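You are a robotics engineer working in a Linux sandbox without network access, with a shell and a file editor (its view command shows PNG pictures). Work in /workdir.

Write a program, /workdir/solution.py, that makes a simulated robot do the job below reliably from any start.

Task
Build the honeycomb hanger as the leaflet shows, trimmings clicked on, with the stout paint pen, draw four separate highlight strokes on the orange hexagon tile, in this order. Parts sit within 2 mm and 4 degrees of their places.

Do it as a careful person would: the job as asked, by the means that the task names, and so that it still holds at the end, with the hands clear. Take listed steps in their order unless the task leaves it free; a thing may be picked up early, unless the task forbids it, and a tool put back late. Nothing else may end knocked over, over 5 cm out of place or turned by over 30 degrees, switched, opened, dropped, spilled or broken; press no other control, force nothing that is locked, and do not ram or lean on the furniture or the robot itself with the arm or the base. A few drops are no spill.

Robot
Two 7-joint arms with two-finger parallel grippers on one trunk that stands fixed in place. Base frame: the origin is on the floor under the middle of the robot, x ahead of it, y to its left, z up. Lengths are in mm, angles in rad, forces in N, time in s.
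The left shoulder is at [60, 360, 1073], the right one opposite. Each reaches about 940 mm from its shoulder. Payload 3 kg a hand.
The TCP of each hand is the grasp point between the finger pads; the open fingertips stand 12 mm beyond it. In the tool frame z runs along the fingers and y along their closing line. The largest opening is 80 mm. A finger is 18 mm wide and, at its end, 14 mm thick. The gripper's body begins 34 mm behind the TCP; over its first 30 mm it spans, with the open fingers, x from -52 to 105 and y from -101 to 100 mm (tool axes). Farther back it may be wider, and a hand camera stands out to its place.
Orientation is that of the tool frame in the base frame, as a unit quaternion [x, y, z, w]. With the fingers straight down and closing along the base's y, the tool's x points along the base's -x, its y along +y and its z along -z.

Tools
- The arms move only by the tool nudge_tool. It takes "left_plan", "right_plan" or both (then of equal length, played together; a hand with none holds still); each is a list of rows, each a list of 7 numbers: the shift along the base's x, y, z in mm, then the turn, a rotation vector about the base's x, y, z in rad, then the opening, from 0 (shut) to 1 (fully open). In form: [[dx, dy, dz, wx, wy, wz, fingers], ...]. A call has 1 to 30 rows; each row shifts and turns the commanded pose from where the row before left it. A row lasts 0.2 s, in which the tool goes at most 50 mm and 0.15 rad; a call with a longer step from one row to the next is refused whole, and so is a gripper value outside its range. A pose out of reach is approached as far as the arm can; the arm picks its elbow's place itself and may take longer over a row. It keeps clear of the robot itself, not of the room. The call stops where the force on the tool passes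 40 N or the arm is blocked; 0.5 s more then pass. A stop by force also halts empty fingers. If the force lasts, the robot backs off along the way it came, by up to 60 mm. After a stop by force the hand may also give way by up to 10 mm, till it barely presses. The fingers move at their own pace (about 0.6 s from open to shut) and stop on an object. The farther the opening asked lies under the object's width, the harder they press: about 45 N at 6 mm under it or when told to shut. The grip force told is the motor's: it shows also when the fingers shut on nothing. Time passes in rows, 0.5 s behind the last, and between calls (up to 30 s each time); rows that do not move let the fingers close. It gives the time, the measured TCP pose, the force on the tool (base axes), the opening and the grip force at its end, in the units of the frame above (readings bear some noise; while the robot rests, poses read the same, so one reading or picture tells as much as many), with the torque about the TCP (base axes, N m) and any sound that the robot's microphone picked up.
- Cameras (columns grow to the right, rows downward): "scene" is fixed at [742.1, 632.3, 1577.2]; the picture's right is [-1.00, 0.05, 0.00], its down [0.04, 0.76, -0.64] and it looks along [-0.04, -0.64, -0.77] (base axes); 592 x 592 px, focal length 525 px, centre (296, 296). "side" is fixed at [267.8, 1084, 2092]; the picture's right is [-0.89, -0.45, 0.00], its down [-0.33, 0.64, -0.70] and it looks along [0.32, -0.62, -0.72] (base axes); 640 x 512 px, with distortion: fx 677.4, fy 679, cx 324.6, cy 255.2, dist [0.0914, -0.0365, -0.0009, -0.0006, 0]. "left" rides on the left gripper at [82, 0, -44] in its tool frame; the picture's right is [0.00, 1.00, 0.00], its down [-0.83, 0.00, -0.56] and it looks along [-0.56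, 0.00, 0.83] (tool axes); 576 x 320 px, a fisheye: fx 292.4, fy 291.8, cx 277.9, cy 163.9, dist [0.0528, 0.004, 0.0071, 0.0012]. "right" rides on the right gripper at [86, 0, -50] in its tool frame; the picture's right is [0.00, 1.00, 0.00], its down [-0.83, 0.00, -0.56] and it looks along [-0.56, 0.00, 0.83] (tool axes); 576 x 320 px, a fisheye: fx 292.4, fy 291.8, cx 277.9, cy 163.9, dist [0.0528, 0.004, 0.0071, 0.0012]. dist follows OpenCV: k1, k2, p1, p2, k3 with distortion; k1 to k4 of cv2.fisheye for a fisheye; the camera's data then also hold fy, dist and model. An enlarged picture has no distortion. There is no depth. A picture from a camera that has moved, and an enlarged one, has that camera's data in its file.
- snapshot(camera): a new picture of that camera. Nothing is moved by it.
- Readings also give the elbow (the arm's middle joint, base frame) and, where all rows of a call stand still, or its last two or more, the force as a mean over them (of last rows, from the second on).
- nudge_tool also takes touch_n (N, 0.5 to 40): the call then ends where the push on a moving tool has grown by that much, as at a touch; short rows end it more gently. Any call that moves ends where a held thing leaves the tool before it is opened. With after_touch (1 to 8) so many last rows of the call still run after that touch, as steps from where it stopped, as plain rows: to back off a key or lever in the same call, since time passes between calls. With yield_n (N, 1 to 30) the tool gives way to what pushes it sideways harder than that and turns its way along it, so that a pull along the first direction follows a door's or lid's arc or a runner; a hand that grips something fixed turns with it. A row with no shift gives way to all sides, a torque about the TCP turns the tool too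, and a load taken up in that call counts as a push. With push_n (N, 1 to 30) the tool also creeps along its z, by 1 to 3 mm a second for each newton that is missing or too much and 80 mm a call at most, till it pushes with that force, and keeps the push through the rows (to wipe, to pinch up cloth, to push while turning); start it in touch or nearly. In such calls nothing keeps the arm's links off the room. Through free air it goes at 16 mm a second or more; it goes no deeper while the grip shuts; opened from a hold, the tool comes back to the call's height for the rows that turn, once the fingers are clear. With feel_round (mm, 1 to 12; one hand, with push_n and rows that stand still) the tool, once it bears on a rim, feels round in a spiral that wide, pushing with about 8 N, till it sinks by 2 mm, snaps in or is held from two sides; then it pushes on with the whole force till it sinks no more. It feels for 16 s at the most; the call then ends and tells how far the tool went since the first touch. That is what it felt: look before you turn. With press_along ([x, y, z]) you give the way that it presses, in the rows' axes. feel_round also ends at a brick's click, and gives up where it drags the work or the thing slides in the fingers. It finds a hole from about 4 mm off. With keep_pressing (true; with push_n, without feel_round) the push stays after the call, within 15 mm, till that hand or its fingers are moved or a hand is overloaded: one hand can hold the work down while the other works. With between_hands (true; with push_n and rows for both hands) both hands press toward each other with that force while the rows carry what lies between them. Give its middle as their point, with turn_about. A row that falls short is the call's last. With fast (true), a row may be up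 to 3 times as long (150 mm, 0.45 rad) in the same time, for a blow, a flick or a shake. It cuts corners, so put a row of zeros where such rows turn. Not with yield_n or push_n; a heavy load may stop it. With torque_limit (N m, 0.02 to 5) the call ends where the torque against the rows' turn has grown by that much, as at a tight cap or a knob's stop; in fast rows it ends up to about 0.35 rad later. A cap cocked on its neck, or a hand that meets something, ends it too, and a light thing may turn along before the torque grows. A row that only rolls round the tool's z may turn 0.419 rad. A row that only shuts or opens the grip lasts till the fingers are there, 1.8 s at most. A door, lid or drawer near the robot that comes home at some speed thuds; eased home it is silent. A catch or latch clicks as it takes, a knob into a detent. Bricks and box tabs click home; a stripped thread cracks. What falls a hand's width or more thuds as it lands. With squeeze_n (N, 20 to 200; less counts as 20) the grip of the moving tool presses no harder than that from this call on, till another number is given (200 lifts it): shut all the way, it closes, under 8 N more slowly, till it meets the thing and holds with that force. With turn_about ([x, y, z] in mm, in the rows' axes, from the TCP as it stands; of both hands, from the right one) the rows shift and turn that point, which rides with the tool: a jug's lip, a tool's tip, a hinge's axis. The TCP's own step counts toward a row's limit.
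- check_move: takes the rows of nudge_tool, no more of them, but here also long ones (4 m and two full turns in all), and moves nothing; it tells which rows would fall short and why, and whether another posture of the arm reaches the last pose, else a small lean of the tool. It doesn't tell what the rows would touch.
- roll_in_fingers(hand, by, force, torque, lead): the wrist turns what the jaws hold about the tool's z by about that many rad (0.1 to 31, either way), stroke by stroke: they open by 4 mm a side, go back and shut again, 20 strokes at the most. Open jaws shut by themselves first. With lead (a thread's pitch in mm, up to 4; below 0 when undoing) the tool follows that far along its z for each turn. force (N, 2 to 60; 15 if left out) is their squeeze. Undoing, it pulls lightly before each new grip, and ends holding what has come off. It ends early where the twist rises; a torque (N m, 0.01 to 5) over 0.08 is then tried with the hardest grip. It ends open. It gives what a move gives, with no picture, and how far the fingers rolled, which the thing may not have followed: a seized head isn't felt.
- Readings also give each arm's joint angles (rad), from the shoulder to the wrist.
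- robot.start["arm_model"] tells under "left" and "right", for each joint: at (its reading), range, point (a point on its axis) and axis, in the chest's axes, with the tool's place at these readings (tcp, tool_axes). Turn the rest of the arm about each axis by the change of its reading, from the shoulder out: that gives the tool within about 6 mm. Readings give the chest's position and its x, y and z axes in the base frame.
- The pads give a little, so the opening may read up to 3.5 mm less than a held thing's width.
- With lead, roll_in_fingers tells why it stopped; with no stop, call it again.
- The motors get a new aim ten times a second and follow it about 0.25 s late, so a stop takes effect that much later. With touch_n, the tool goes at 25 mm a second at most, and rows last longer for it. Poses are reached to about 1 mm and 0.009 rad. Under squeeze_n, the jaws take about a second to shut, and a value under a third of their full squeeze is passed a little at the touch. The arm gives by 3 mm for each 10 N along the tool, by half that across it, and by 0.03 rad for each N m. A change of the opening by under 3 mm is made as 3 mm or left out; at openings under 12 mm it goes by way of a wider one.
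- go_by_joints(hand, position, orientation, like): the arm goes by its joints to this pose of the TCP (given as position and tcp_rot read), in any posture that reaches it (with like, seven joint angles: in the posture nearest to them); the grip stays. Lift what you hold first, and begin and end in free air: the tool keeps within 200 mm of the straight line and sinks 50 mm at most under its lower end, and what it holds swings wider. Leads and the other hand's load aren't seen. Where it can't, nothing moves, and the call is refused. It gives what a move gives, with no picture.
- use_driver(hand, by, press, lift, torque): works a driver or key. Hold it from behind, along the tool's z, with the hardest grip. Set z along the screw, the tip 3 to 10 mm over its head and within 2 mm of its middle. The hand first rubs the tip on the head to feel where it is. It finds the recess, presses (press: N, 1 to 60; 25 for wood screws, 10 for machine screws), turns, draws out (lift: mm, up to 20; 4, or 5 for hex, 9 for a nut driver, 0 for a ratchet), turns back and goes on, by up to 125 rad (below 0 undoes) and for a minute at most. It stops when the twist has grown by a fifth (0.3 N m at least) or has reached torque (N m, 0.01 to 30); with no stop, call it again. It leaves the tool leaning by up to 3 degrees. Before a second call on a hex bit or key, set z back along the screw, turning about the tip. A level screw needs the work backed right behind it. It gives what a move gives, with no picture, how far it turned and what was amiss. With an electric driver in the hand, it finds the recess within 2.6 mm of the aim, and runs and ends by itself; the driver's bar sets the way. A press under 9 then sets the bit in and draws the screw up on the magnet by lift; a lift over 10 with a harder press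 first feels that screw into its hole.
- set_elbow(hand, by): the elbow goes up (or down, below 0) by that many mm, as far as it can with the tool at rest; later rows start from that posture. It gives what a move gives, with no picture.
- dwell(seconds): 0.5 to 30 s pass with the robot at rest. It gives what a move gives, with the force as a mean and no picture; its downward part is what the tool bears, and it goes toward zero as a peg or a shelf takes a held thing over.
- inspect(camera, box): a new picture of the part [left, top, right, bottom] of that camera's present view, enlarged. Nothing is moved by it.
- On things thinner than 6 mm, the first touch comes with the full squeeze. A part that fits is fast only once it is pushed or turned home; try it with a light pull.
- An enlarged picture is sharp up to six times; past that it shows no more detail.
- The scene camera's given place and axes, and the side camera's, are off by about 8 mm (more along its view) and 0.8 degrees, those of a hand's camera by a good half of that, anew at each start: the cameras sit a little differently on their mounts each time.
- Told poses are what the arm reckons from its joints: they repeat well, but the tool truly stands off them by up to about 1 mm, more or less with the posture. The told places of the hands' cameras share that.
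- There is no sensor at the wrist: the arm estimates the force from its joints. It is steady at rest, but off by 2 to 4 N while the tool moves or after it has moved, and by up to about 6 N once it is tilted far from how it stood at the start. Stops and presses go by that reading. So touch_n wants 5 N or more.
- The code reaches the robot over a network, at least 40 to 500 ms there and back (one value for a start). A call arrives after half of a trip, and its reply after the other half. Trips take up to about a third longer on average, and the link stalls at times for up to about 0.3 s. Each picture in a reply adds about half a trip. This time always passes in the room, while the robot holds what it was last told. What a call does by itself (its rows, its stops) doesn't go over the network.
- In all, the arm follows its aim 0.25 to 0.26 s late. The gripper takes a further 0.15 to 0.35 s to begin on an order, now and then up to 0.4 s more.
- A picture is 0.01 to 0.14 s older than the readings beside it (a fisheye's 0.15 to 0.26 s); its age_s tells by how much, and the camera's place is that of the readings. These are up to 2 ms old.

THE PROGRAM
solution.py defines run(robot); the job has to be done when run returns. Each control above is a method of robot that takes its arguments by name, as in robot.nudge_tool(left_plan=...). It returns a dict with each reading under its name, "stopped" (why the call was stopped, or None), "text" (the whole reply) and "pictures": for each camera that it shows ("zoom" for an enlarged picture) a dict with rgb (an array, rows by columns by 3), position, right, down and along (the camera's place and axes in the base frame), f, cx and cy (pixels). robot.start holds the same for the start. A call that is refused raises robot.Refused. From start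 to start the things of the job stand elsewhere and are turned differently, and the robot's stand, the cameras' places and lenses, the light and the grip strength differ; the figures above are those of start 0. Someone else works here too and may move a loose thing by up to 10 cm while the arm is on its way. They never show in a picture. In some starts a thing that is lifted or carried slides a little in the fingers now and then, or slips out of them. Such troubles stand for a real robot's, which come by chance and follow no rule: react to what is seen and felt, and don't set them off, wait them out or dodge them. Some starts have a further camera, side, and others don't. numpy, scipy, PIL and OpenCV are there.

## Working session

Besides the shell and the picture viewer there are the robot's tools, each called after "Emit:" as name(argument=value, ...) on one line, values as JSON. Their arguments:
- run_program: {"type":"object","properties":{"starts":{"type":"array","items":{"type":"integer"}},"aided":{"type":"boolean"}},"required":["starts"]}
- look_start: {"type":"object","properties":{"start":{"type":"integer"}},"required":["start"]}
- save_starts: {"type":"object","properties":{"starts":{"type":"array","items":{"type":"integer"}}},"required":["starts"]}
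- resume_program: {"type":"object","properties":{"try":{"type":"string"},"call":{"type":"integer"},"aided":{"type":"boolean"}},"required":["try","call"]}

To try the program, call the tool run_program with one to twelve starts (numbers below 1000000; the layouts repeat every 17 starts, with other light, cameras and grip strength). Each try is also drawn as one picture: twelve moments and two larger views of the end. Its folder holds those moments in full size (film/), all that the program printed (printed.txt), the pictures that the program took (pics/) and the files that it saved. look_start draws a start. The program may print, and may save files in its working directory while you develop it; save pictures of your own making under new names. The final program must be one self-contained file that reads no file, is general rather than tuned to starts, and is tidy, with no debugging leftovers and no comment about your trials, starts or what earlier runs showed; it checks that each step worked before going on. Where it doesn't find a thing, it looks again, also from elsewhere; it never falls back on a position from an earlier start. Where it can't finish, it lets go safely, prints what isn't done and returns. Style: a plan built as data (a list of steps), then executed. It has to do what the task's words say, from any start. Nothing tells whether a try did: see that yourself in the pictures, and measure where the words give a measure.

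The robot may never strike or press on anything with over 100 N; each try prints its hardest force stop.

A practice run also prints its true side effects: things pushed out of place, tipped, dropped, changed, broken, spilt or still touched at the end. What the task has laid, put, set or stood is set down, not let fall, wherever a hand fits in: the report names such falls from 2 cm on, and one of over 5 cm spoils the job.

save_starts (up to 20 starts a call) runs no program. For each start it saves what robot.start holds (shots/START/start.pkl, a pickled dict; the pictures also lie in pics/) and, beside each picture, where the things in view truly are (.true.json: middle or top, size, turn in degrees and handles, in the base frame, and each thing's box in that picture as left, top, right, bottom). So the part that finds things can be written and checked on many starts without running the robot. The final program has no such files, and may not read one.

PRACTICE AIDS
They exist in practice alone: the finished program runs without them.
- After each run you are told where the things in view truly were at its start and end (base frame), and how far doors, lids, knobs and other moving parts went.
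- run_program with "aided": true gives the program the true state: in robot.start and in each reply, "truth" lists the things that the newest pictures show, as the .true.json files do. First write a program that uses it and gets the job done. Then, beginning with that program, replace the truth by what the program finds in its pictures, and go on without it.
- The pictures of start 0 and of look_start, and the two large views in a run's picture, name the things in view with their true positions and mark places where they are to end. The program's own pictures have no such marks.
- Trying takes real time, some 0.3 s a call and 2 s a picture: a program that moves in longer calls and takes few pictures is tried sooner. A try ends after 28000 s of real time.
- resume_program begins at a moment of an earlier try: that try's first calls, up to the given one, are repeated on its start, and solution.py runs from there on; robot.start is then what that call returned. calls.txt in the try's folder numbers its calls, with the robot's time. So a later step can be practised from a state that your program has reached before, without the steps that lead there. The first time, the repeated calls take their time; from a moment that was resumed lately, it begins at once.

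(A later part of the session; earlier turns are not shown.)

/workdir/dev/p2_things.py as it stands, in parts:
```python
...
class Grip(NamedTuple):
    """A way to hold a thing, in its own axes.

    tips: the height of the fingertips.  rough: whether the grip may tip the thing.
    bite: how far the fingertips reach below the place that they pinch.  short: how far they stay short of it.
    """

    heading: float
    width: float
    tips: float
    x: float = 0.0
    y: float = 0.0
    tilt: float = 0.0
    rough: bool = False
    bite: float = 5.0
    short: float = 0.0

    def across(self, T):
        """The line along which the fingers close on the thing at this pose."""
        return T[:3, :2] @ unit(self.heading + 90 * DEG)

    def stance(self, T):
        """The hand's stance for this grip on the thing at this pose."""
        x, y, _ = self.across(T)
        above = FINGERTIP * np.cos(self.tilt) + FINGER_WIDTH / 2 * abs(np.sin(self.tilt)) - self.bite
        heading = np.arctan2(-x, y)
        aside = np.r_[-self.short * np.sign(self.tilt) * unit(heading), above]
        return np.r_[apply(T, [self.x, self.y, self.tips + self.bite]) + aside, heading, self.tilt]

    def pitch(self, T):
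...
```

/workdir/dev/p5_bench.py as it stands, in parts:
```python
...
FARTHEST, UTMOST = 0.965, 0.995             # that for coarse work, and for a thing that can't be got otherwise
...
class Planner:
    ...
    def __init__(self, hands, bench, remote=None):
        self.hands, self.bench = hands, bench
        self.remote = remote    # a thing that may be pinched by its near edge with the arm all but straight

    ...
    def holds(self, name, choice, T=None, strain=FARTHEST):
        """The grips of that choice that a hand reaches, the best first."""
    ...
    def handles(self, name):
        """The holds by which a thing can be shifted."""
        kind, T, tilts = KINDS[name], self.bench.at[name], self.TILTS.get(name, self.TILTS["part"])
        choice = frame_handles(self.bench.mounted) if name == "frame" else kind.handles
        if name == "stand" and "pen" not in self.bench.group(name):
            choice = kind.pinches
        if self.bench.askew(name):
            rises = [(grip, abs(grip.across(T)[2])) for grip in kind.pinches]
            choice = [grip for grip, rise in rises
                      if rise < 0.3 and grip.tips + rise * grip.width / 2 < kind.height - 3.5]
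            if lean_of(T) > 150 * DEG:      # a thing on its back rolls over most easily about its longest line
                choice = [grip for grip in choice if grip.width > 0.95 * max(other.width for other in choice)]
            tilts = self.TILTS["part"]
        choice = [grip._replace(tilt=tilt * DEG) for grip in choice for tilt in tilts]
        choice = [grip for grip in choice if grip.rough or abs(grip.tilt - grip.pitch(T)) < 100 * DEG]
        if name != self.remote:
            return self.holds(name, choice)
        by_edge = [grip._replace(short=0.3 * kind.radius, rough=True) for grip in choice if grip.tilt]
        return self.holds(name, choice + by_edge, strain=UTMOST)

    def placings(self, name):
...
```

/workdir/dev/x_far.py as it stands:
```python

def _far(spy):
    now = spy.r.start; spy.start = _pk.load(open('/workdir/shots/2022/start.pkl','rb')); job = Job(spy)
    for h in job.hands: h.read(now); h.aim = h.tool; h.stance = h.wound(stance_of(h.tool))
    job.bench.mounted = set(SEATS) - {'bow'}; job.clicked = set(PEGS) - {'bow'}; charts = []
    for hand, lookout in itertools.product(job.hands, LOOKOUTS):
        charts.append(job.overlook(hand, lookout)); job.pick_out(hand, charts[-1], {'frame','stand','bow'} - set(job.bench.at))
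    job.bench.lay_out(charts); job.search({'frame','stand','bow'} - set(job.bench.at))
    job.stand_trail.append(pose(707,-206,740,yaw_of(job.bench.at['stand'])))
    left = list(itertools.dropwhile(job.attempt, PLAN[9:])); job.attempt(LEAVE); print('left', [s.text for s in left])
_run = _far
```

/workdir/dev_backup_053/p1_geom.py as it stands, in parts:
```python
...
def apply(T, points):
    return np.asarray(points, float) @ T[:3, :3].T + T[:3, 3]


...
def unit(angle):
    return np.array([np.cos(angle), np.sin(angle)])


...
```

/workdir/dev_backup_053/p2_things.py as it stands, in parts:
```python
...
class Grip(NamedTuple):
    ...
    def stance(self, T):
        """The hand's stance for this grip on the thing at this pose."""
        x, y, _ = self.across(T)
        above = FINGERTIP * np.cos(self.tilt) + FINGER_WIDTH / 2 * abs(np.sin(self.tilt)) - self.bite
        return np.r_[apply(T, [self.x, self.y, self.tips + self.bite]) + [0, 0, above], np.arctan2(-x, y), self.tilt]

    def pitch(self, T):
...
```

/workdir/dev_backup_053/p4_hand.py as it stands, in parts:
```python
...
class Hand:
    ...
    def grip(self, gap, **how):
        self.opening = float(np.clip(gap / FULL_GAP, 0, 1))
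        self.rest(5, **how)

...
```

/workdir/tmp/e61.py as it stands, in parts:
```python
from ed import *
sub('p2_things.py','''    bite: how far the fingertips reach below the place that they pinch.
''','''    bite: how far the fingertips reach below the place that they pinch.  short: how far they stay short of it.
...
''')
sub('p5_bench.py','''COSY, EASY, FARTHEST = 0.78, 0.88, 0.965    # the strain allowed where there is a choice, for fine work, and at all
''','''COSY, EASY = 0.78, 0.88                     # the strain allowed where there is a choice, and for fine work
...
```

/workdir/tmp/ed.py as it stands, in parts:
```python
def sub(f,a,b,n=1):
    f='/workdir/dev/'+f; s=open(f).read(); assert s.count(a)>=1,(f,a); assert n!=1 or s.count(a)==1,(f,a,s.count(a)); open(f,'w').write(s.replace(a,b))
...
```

```bash
cd /workdir/tmp; cat > e62.py <<'E'
from ed import *
sub('p2_things.py','''  short: how far they stay short of it.
''','''
''')
sub('p2_things.py','''    short: float = 0.0
''','')
sub('p2_things.py','''        heading = np.arctan2(-x, y)
        aside = np.r_[-self.short * np.sign(self.tilt) * unit(heading), above]
        return np.r_[apply(T, [self.x, self.y, self.tips + self.bite]) + aside, heading, self.tilt]
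''','''        return np.r_[apply(T, [self.x, self.y, self.tips + self.bite]) + [0, 0, above], np.arctan2(-x, y), self.tilt]
''')
sub('p5_bench.py','# a thing that may be pinched by its near edge with the arm all but straight','# a thing for which the arm may be stretched all but straight')
sub('p5_bench.py','''        if name != self.remote:
            return self.holds(name, choice)
        by_edge = [grip._replace(short=0.3 * kind.radius, rough=True) for grip in choice if grip.tilt]
        return self.holds(name, choice + by_edge, strain=UTMOST)
''','''        return self.holds(name, choice, strain=UTMOST if name == self.remote else FARTHEST)
''')
E
python3 e62.py; cd ..; dev/build.sh dev/dbg.py dev/x_far.py
```

```text
built 0.725947380065918
```

Emit:
resume_program(try="053_start2022", call=198, aided=true)

```text
start 2022: the program ran to its end; ended at 631 s after 62 calls; force stops 0; side effects: none; picture: runs/058_start2022/film.png
truly, at the start (base frame, mm): honeycomb frame middle [771.0, 68.0, 753.0], turned 2.0 degrees; teal hexagon tile middle [784.0, -407.0, 747.0], turned 106.0 degrees; orange hexagon tile middle [820.0, 255.0, 747.0], turned -13.0 degrees; white hexagon tile middle [649.0, 259.0, 747.0], turned -110.0 degrees; red bead middle [743.0, 229.0, 747.0], turned -46.0 degrees; small sunflower middle [738.0, -101.0, 747.0], turned 85.0 degrees; gingham bow middle [896.0, -174.0, 748.0], turned 124.0 degrees; resin bee middle [687.0, -95.0, 747.0], turned 79.0 degrees; stout paint pen middle [707.0, -205.0, 811.0], turned -82.0 degrees; pen stand middle [707.0, -206.0, 763.0], turned -82.0 degrees
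truly, at the end (base frame, mm): honeycomb frame middle [665.0, 37.0, 753.0], turned 1.0 degrees; teal hexagon tile middle [606.0, 17.0, 753.0], turned 121.0 degrees; orange hexagon tile middle [666.0, -15.0, 753.0], turned 1.0 degrees; white hexagon tile middle [724.0, 20.0, 753.0], turned -119.0 degrees; red bead middle [666.0, 7.0, 767.0], turned -44.0 degrees; small sunflower middle [724.0, 20.0, 768.0], turned 109.0 degrees; gingham bow middle [977.0, -237.0, 748.0], turned 117.0 degrees; resin bee middle [606.0, 17.0, 768.0], turned 1.0 degrees; stout paint pen middle [705.0, -389.0, 812.0], turned -81.0 degrees; pen stand middle [704.0, -390.0, 763.0], turned -96.0 degrees
@38 click the bow on: the fingers did not close on the bow
@45 click the bow on: the bow could not be taken
@48 click the bow on: the bow could not be taken
@51 click the bow on: the bow could not be taken
@54 click the bow on: the bow could not be taken
@61 click the bow on: the bow could not be taken
@62 left ['click the bow on', 'draw stroke 1', 'draw stroke 2', 'draw stroke 3', 'draw stroke 4', 'put the pen back', 'put the pen stand back']
```

```bash
cd /workdir; sed -n '24,46p' runs/058_start2022/debug.txt | cut -c1-260
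```

```text
#30 L13 sight<shift<_logged_shift r stand q0.97 n0 [ 705.3 -388.2  741.1] yaw-6.1 lean0.5 d10.9 err(fwd,left,up) [2.25 0.01 1.07] -0.1 0.3s
   MOVE bow right heading177 Grip(heading=1.2566370614359172, width=63, tips=5.8, x=0.0, y=0.0, tilt=-0.6457718232379019, rough=True, bite=5.0) lift0 -> [ 785.   -225.    740.94]
#31 t503 travel<take<shift r 22r  -> [ 933.4 -227.6  825.2] [176.7 -36.6] gap 75.4 0 F [0.  0.8 0.3]  
#32 L14 sight<take<shift r bow q0.90 n0 [ 933.1 -225.8  739.6] yaw104.9 lean0.5 d1.2 err(fwd,left,up) [-0.38 -0.21 -0.42] -0.1 0.2s
#33 t504 take<shift<_logged_shift r 1r  -> [ 933.3 -226.   790.5] [177.1 -37. ] gap 75.4 0 F [ 1.6  0.8 -1.4]  
#34 t506 take<shift<_logged_shift r 9r {'touch_n': 10} -> [ 933.2 -225.9  760.7] [177.1 -37.1] gap 75.4 0 F [ 1.3  0.6 -1.5]  
#35 L15 sight<take<shift r bow q0.92 n0 [ 933.8 -225.7  740.5] yaw104.9 lean0.3 d1.1 err(fwd,left,up) [-1.04 -0.39  0.49] -0.1 0.1s
#36 t508 grip<take<shift r 5r  -> [ 933.  -226.   760.6] [177.1 -37.1] gap 0.0 22 F [ 0.1  1.4 -1. ] the held thing left the tool; the commanded pose is now the  
#37 t511 grip<let_go<take r 5r  -> [ 933.1 -226.4  760.9] [177.1 -37.1] gap 76.5 0 F [ 0.3  0.9 -0.7]  
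#38 t512 let_go<take<shift r 6r  -> [ 932.8 -225.8  826.1] [177.1 -37.1] gap 76.5 0 F [-0.3  2.7 -0.6]  
click the bow on: the fingers did not close on the bow
#39 t514 clear_hands<attempt<_far r 6r  -> [ 932.9 -226.2  916.4] [177.1 -37. ] gap 76.5 0 F [ 0.9  1.5 -1.4]  
   MOVE bow right heading195 Grip(heading=1.5707963267948966, width=63, tips=5.8, x=0.0, y=0.0, tilt=-0.6457718232379019, rough=True, bite=5.0) lift0 -> [ 785.   -225.    740.94]
#40 t543 travel<take<shift r 8r  -> [ 933.8 -226.1  825.4] [-165.1  -36.9] gap 76.5 0 F [ 0.   0.6 -0.1]  
#41 L16 sight<take<shift r bow q0.20 n0 [ 947.8 -236.6  740.4] yaw100.7 lean0.1 d17.8 err(fwd,left,up) [ 16.69 -10.3    0.41] -16.3 0.2s
#42 t544 travel<overlook<search r 3r  -> [ 933.4 -226.1  916.9] [-165.1  -37. ] gap 76.5 0 F [-0.1  1.8 -0.4]  
#43 t551 travel<overlook<search r 30r  -> [ 620.7 -150.6 1090.3] [ 0.1 -0.1] gap 79.9 0 F [0.  0.  0.7]  
#45 L18 sight<sight_upright<pick_out r bow q0.74 n0 [ 968.  -239.3  741.1] yaw117.6 lean0.4 d12.6 err(fwd,left,up) [1.47 3.02 1.1 ] 0.6 0.3s
click the bow on: the bow could not be taken
#46 t565 travel<overlook<search r 10r  -> [ 619.5 -430.  1090.9] [0.2 0.1] gap 79.9 0 F [-0.4  1.8  0.5]  
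#48 L20 sight<sight_upright<pick_out r bow q0.73 n0 [ 968.7 -238.9  741.1] yaw117.5 lean0.5 d9.8 err(fwd,left,up) [2.18 3.41 1.12] 0.5 0.5s
click the bow on: the bow could not be taken
#49 t581 travel<overlook<search r 8r  -> [ 720.2 -259.7 1090.9] [-0.5 -0.1] gap 79.9 0 F [-0.1  0.6  0.6]  
```

```bash
cd /workdir; ls runs/058_start2022/pics | tr '\n' ' '; cat tmp/pic.py; grep -h "MOVE bow" runs/0[345]*/debug.txt | grep -o "width=[^,]*, tips=[^,]*, x=[^,]*, y=[^,]*, tilt=[-0-9.]\{1,5\}" | sort | uniq -c
```

```text
239_zoom.json 239_zoom.png 240_zoom.json 240_zoom.png 242_zoom.json 242_zoom.png 244_zoom.json 244_zoom.png 247_zoom.json 247_zoom.png 248_zoom.json 248_zoom.png 249_zoom.json 249_zoom.png 250_zoom.json 250_zoom.png 252_zoom.json 252_zoom.png 255_zoom.json 255_zoom.png 256_zoom.json 256_zoom.png 260_zoom.json 260_zoom.png 263_zoom.json 263_zoom.png 269_zoom.json 269_zoom.png 272_zoom.json 272_zoom.png 275_zoom.json 275_zoom.png 282_zoom.json 282_zoom.png 285_zoom.json 285_zoom.png 286_zoom.json 286_zoom.png 288_zoom.json 288_zoom.png 289_zoom.json 289_zoom.png 292_zoom.json 292_zoom.png 293_zoom.json 293_zoom.png 295_zoom.json 295_zoom.png 296_zoom.json 296_zoom.png 299_zoom.json 299_zoom.png 303_zoom.json 303_zoom.png 304_zoom.json 304_zoom.png import pickle,numpy as np,cv2,sys,glob
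run=glob.glob('/workdir/runs/'+sys.argv[1]+'*')[0]
T=pickle.load(open(run+'/tape.pkl','rb'))
ims=[cv2.imdecode(T[int(k)][2]['pictures']['zoom']['rgb'],1)[...,::-1] for k in sys.argv[2:]]
ims=[cv2.resize(i,(int(i.shape[1]*440/i.shape[0]),440),interpolation=cv2.INTER_AREA) for i in ims]
cv2.imwrite('/workdir/tmp/a.png',np.hstack(ims))
      1 width=16, tips=5.8, x=0.0, y=0.0, tilt=-0.20
      1 width=16, tips=5.8, x=0.0, y=0.0, tilt=-0.52
     12 width=16, tips=5.8, x=0.0, y=0.0, tilt=0.0
      2 width=16, tips=5.8, x=0.0, y=0.0, tilt=0.209
      2 width=16, tips=5.8, x=0.0, y=0.0, tilt=0.349
      1 width=24.0, tips=5.8, x=-19, y=0.0, tilt=-0.38
      3 width=34.0, tips=5.8, x=-19, y=0.0, tilt=-0.38
      4 width=34.0, tips=5.8, x=-19, y=0.0, tilt=-0.64
      1 width=34.0, tips=5.8, x=-19, y=0.0, tilt=0.0
      4 width=34.0, tips=5.8, x=-19, y=0.0, tilt=0.349
      4 width=34.0, tips=5.8, x=19, y=0.0, tilt=-0.52
      8 width=63, tips=5.8, x=0.0, y=0.0, tilt=-0.64
      1 width=63, tips=5.8, x=0.0, y=0.0, tilt=-0.76
      1 width=63, tips=5.8, x=0.0, y=0.0, tilt=0.0
      7 width=63, tips=5.8, x=0.0, y=0.0, tilt=0.349
```

```bash
cd /workdir && ls && wc -l dev/*.py && ls runs | tail -20
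```

```text
dev
dev_backup_037
dev_backup_041
dev_backup_043
dev_backup_045
dev_backup_053
pics
runs
shots
solution.py
start0
tmp
   211 dev/dbg.py
    75 dev/efit.py
    37 dev/lib0.py
   140 dev/p1_geom.py
   271 dev/p2_things.py
   142 dev/p3_vision.py
   161 dev/p3b_chart.py
   216 dev/p4_hand.py
   482 dev/p5_bench.py
   235 dev/p6_scout.py
   552 dev/p7_job.py
    42 dev/x_data.py
    11 dev/x_far.py
    40 dev/x_phys1.py
    12 dev/x_phys2.py
    17 dev/x_survey.py
    40 dev/x_t.py
    19 dev/x_turn.py
    11 dev/x_untwist.py
  2714 total
052_start3006
052_start3008
053_start2012
053_start2013
053_start2014
053_start2015
053_start2016
053_start2017
053_start2018
053_start2019
053_start2020
053_start2021
053_start2022
053_start2023
054_start2017
054_start2019
054_start2022
055_start2019
057_start2022
058_start2022
```

```bash
cd /workdir && cat dev/p2_things.py
```

```text
# --------------------------------------------------------------------------- the kit

TILE_RADIUS, TILE_HEIGHT, TILE_WIDTH = 31.9, 14.0, 55.3
HANGING_HOLE = (0.0, 22.0)
CELLS = {"orange": (0.0, -34.0), "teal": (-58.9, 0.0), "white": (58.9, 0.0), "top": (0.0, 34.0)}
POCKETS = ("orange", "white", "teal")
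LOBE_RADIUS, POCKET_RADIUS = 42.0, 32.5
FLOOR, RIM, DECK, PEG_TOP = 6.0, 11.0, 20.0, 26.0
BORE = 2.1                              # the radius of the hole under a trimming
PEGS = {"bead": (0.0, -12.0), "sunflower": CELLS["white"], "bee": CELLS["teal"], "bow": (0.0, 44.0)}
SEATS = {**{name: pose(*CELLS[name], FLOOR) for name in POCKETS},
         **{name: pose(*peg, DECK) for name, peg in PEGS.items()}}
FINGERTIP, FINGER_WIDTH, FULL_GAP = 12.0, 18.0, 80.0
TILT_RANGE = (-44 * DEG, 20 * DEG)      # beyond it the hand's body or its camera would meet the table
LEAFLET_LEAN = 0.6                      # how far the leaflet leans back for each mm of its height
PEN_LENGTH, PEN_RADIUS, PEN_FOOT, STAND_HEIGHT = 125.0, 7.9, 9.0, 46.0


def hexagon(radius, z, centre=(0, 0)):
    return ring(radius, z, centre, corners=6)


def hexagon_discs(radius, top, centre=(0, 0)):
    """Discs (x, y, radius, top) that fill a hexagon."""
    corners = hexagon(radius * 0.7, 0, centre)[:6, :2]
    return [(*centre, radius * 0.866, top)] + [(*c, radius * 0.26, top) for c in corners]


@functools.lru_cache
def frame_shape(mounted=frozenset()):
    """The frame with these parts on it."""
    lines, hiders = [ring(9, DECK + 0.35, PEGS["bow"])], []
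    bodies = [lathe([(1.95, RIM), (1.95, PEG_TOP - 2.2), (1.2, PEG_TOP - 1)], centre=peg, corners=16)
              for name, peg in PEGS.items() if name not in mounted]
    bodies.append(lathe([(9, RIM), (9, DECK + 0.35)], centre=PEGS["bow"]))
    for name, centre in CELLS.items():
        hiders.append(lathe([(LOBE_RADIUS, 0.5), (LOBE_RADIUS, RIM)], centre=centre, corners=6))
        for z in (0.5, RIM):
            corners = hexagon(LOBE_RADIUS, z, centre)
            for side in np.stack([corners[:-1], corners[1:]], 1):
                if np.sum(norm(np.array(list(CELLS.values())) - side.mean(0)[:2]) < LOBE_RADIUS) == 1:
                    lines.append(side * 0.88 + side[::-1] * 0.12)
        if name in mounted:
            bodies.append(lathe([(TILE_RADIUS, RIM + 0.3), (TILE_RADIUS, DECK)], centre=centre, corners=6))
        elif name in POCKETS:
            lines.append(hexagon(POCKET_RADIUS, RIM, centre))
    return Shape(bodies, lines, hiders, step=2.0)


def tile_shape(hole):
    body = lathe([(TILE_RADIUS, 1.0), (TILE_RADIUS, TILE_HEIGHT)], corners=6)
    return Shape([body], [hexagon(TILE_RADIUS, TILE_HEIGHT)] + 3 * [ring(2.55, TILE_HEIGHT, hole)], step=1.3)


def bead_shape():
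    lines = [ring(7.5, 10), ring(4, 14), ring(BORE, 0)]
    return Shape([lathe([(6, 0), (7.5, 2), (7.5, 10), (4, 14)])], lines, step=0.5)


def sunflower_shape():
    radius = np.tile([14.2, 15.7, 16.9, 18, 18.9, 18, 16.9, 15.7], 11)[:81]
    angle = (np.arange(81) / 8 - 0.5) * np.pi / 5
    petals = np.c_[radius * np.cos(angle), radius * np.sin(angle), np.full(81, 3.3)]
    underside = [petals * [1, 1, 0], ring(7.45, 0), ring(BORE, 0)]
    return Shape([lathe([(7.45, 3.3), (7.45, 12.6), (5.4, 15)])], [petals] + underside,
                 [lathe([(19.6, 0), (19.6, 3.1)], corners=16)], step=0.8)


def bee_shape():
    length, width, waist, dome = 15.9, 8.35, 9.1, 4.8
    back = [(length * np.cos(a), waist + dome * np.sin(a)) for a in np.linspace(0, 1.45, 6)]
    arc = np.linspace(0, np.pi, 13)
    lines = 2 * [ring(BORE, 0)]
    for x in (-11.5, -7.4, -3.85, 3.85, 7.15, 10.5):
        size = np.sqrt(1 - (x / length) ** 2)
        lines.append(np.c_[np.full(15, x), np.r_[1, np.cos(arc), -1] * width * size,
                           np.r_[0.5, waist + dome * size * np.sin(arc), 0.5]])
        lines.append(box([x], [-0.9 * width * size, 0.9 * width * size], [0]))
    wing = apply(pose(-1, 4.8, 0, -0.49), lathe([(7.5, 13.3), (7.5, 14.6)], narrow=0.48, corners=24))
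    return Shape([lathe([(length, 0)] + back, narrow=width / length), wing, wing * [1, -1, 1]], lines, step=0.8)


@functools.lru_cache
def bow_shape(narrow=1.0):
    """The bow is soft: a grip across its knot narrows it."""
    x = np.array([9, 13.7, 17.6, 20.9, 25.5, 27.8, 29, 28.2, 25.9])
    z = np.array([10.3, 12.85, 14.5, 14.6, 13.9, 12, 8.5, 5, 2.4])
    half = np.array([7.6, 9.1, 9.95, 10.55, 11.35, 11.8, 12, 11.8, 11.5])
    hems = [np.c_[x, y, z] for y in (half, -half)]
    stripes = [np.c_[x, y + 0 * x, z][4 * (abs(y) > 9):] for y in (-10, -5, 0, 5, 10)]
    checks = [box([x], ys, [z]) for x, z in ((17.6, 14.5), (25.96, 13.5), (28.85, 7.85))
              for ys in ((-9.5, -5.3), (0.3, 4.7))]
    tail = np.c_[[3.5, 16.15, 18.9, 26.75, 15.9], [-10, -35, -27.1, -27.5, -14], np.full(5, 3.8)]
    loop = np.vstack(hems + [box([6], [-3, 3], [7, 9]), box([20], [-10, 10], [1.2])])
    both = [np.array([side, narrow, 1]) for side in (1, -1)]
    lines = [line * side for line in hems + stripes + checks + [tail] for side in both]
    knot = lathe([(8.05, 2), (8.05, 12.4), (5.1, 16.6)], narrow=narrow)
    return Shape([knot], lines + [ring(5.1, 16.6, narrow=narrow)], [loop * side for side in both], step=0.9)


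def pen_shape():
    nib = lathe([(0.5, 0), (1, 0.6), (1, 4.5)], corners=12)
    holder = lathe([(1.5, 4.4), (4.7, 14.3), (4.7, 22.5)])
    neck = lathe([(6.5, 22), (PEN_RADIUS, 23.4), (PEN_RADIUS, 49.2)])
    label = lathe([(7.5, 49), (7.5, 112.2)])
    cap = lathe([(PEN_RADIUS, 112), (PEN_RADIUS, PEN_LENGTH - 1), (7, PEN_LENGTH)])
    rims = [ring(7.7, 49.2), ring(PEN_RADIUS, 112), ring(7, PEN_LENGTH)]
    return Shape([nib, holder, neck, label, cap], rims, step=1.2)


def stand_shape():
    corner = [(24 + 6 * np.cos(a), 24 + 6 * np.sin(a), 0) for a in np.linspace(0, np.pi / 2, 5)]
    rim = np.vstack([apply(pose(yaw=k * np.pi / 2), corner) for k in range(4)] + [corner[:1]])
    top = rim + [0, 0, STAND_HEIGHT]
    return Shape([np.vstack([rim, top])], [top, ring(8.9, STAND_HEIGHT)], step=2.0)


class Grip(NamedTuple):
    """A way to hold a thing, in its own axes.

    tips: the height of the fingertips.  rough: whether the grip may tip the thing.
    bite: how far the fingertips reach below the place that they pinch.
    """

    heading: float
    width: float
    tips: float
    x: float = 0.0
    y: float = 0.0
    tilt: float = 0.0
    rough: bool = False
    bite: float = 5.0

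    def across(self, T):
        """The line along which the fingers close on the thing at this pose."""
        return T[:3, :2] @ unit(self.heading + 90 * DEG)

    def stance(self, T):
        """The hand's stance for this grip on the thing at this pose."""
        x, y, _ = self.across(T)
        above = FINGERTIP * np.cos(self.tilt) + FINGER_WIDTH / 2 * abs(np.sin(self.tilt)) - self.bite
        return np.r_[apply(T, [self.x, self.y, self.tips + self.bite]) + [0, 0, above], np.arctan2(-x, y), self.tilt]

    def pitch(self, T):
        """The tilt at which the fingers would point along the thing's own axis."""
        return np.arctan2(-T[:2, 2] @ unit(self.stance(T)[3]), T[2, 2])

    def landing(self, T, goal):
        """The stance that brings the thing from its pose to the goal, as far as the hand can tilt over the table."""
        tilt = self.tilt + wrap(self.pitch(goal) - self.pitch(T))
        tilt = np.clip(tilt, min(TILT_RANGE[0], self.tilt), max(TILT_RANGE[1], self.tilt))
        return self._replace(tilt=tilt).stance(goal)

    def rights(self, T, goal):
        """Whether that landing leaves the thing nearly in the goal's attitude, or tips it as far as a hand can."""
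        tipped = self.landing(T, goal)[4] - self.tilt
        return abs(wrap(self.pitch(goal) - self.pitch(T) - tipped)) < 28 * DEG or abs(tipped) > 60 * DEG

    def gap(self):
        """How wide the fingers open for it."""
        return min(self.width + 13, FULL_GAP)


def grips(step, width, tips, **more):
    """The same grip from all sides, in steps of that many degrees."""
    return [Grip(heading * DEG, width, tips, **more) for heading in range(0, 360, step)]


def attitudes(leans, step):
    """Turns that tip a thing by each of these angles, towards all sides in steps of that angle."""
    return [pose(yaw=side) @ twist([0, 0, 0, lean * DEG, 0, 0]) for lean in leans
            for side in np.linspace(0, 2 * np.pi, max(1, round(360 * np.sin(lean * DEG) / step)), endpoint=False)]


class Kind:
    """A thing of the kit.

    discs: (x, y, radius, top) of upright cylinders that it fills, which reach down by depth at the most.
    period: the turn after which it looks the same (0 if round); alike: the turn after which it nearly does.
    tumbles: the attitudes that it may fall into.
    grips serve to mount it, handles to shift it on the table, and pinches to pick it up after a fall.
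    """

    def __init__(self, title, shape, discs, period, grips=(), handles=(), pinches=(), tumbles=(), depth=np.inf,
                 alike=360):
        self.title, self.shape, self.period, self.tumbles = title, shape, period * DEG, tumbles
        self.look_alikes = [pose(yaw=turn * DEG) for turn in range(alike, period, alike)]
        self.grips, self.handles, self.pinches = grips, handles or grips, pinches or handles or grips
        discs = np.array(discs, float)
        self.radii, self.heads = discs[:, 2], discs[:, [0, 1, 3]]
        self.feet = np.c_[discs[:, :2], np.maximum(discs[:, 3] - depth, 0)]
        self.radius, self.height = max(norm(discs[:, :2]) + self.radii), discs[:, 3].max()
        self.hull = np.vstack([ring(r, z, (x, y), corners=6) for x, y, r, top in discs for z in (0, top)])

    def discs(self, T):
        """Upright cylinders (x, y, lowest z, radius, highest z) that hold it at this pose."""
        feet, heads = apply(T, self.feet), apply(T, self.heads)
        slant = self.radii * np.sin(lean_of(T))
        return np.c_[(feet + heads)[:, :2] / 2, np.minimum(feet, heads)[:, 2] - slant,
                     self.radii + norm((heads - feet)[:, :2]) / 2, np.maximum(feet, heads)[:, 2] + slant]

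    def middle(self, T):
        return apply(T, [0, 0, self.height / 2])

    def lowest(self, T):
        return apply(T, self.shape.points)[:, 2].min()


def tile_kind(colour, hole, period):
    def pinches(offsets, heights):
        return [Grip(heading, TILE_WIDTH, tips, *aside * unit(heading), rough=True)
                for heading in np.arange(0, 360, 60) * DEG for aside in offsets for tips in heights]

    return Kind(colour + " tile", tile_shape(hole), hexagon_discs(TILE_RADIUS, TILE_HEIGHT), period,
                grips(60, TILE_WIDTH, 7.2), grips(60, TILE_WIDTH, 2.5) + pinches([12], [2.5]),
                pinches((0, -9, 9), (2.0, 5.0, 8.0)), attitudes(range(0, 51, 10), 10), alike=60)


def bow_loops(tips):
    return [Grip((end + skew) * DEG, 24 + abs(skew) / 2, tips, x, rough=True)
            for end in (0, 180) for skew in (-20, 0, 20) for x in (-19, 19)]


def frame_handles(filled):
    """The outer walls of the empty pockets, and the tiles in the others."""
    handles = []
    for name in POCKETS:
        if name in filled:
            handles += grips(60, TILE_WIDTH, RIM + 2, x=CELLS[name][0], y=CELLS[name][1])
            continue
        for out in np.arange(30, 360, 60) * DEG:
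            x, y = CELLS[name] + 0.433 * (LOBE_RADIUS + POCKET_RADIUS) * unit(out)
            if np.sum(norm(np.array(list(CELLS.values())) - (x, y)) < LOBE_RADIUS) == 1:
                handles += [Grip(out + side * 90 * DEG, 8.2, FLOOR + 1.8, x, y) for side in (1, -1)]
    return handles


FRAME_DISCS = (sum((hexagon_discs(LOBE_RADIUS, RIM, centre) for centre in CELLS.values()), [])
               + [(*peg, 3, PEG_TOP) for peg in PEGS.values()] + [(*PEGS["bow"], 9, DECK), (0, 88, 22, 9)])
BOW_DISCS = [(0, 0, 8, 16)] + [(side * x, y, radius, top) for side in (1, -1) for x, y, radius, top in
                               [(18, 0, 11, 15), (24, 7, 6, 15), (24, -7, 6, 15), (10, -17, 7, 4), (18, -27, 9, 4)]]
BOW_HANDLES = grips(180, 16, 5.8) + grips(18, 63, 5.8, rough=True) + bow_loops(5.8)
BEE_TIPS = 4.3                          # keeps its thin wings off the middle of the pads, where they can catch
BEE_ENDS = [grip._replace(width=norm(unit(grip.heading) * (19, 32))) for grip in grips(18, 0, BEE_TIPS, rough=True)]
STAND_DISCS = [(x, y, 15, STAND_HEIGHT) for x in (-17, 0, 17) for y in (-17, 0, 17)]
PEN_TIPS = 92.0
PEN_DISCS = [(0, 0, PEN_RADIUS + 3, top) for top in np.arange(1, 11) * PEN_LENGTH / 10]
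PEN_PINCHES = [Grip(side * 90 * DEG, 2 * PEN_RADIUS, PEN_TIPS + 10 * k, bite=PEN_RADIUS)
               for side in (1, -1) for k in range(-7, 3)]
PEN_LYING = pose(z=PEN_RADIUS) @ twist([0, 0, 0, 90 * DEG, 0, 0]) @ pose(z=-PEN_LENGTH / 2)
ANY_WAY_UP = attitudes(range(0, 181, 18), 18)

KINDS = {
    "frame": Kind("frame", frame_shape(), FRAME_DISCS, 360),
    "orange": tile_kind("orange", HANGING_HOLE, 360),
    "white": tile_kind("white", (0, 0), 60),
    "teal": tile_kind("teal", (0, 0), 60),
    "bead": Kind("red bead", bead_shape(), [(0, 0, 7.5, 14)], 0, grips(20, 15, 2.5),
                 pinches=grips(15, 15, 2.5, rough=True), tumbles=ANY_WAY_UP),
    "sunflower": Kind("sunflower", sunflower_shape(), [(0, 0, 19, 3.3), (0, 0, 7.5, 15)], 36, grips(18, 15, 4.8),
                      pinches=grips(18, 15, 4.8) + grips(18, 37, -3.0, rough=True), tumbles=ANY_WAY_UP),
    "bee": Kind("bee", bee_shape(), [(0, 0, 9.5, 15), (-8, 0, 8, 14), (8, 0, 8, 14)], 360, grips(180, 17, BEE_TIPS),
                grips(180, 17, BEE_TIPS) + BEE_ENDS, tumbles=ANY_WAY_UP, alike=180),
    "bow": Kind("bow", bow_shape(), BOW_DISCS, 360, grips(180, 16, 5.8), BOW_HANDLES, BOW_HANDLES + bow_loops(10.3),
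                attitudes(range(0, 61, 12), 12), alike=180),
    "stand": Kind("pen stand", stand_shape(), STAND_DISCS, 90, grips(20, 2 * PEN_RADIUS, PEN_FOOT + PEN_TIPS),
                  pinches=grips(90, 60, 28)),
    "pen": Kind("pen", pen_shape(), PEN_DISCS, 0, grips(20, 2 * PEN_RADIUS, PEN_TIPS), pinches=PEN_PINCHES,
                tumbles=attitudes(range(50, 131, 8), 4), depth=PEN_LENGTH / 10),
}
```

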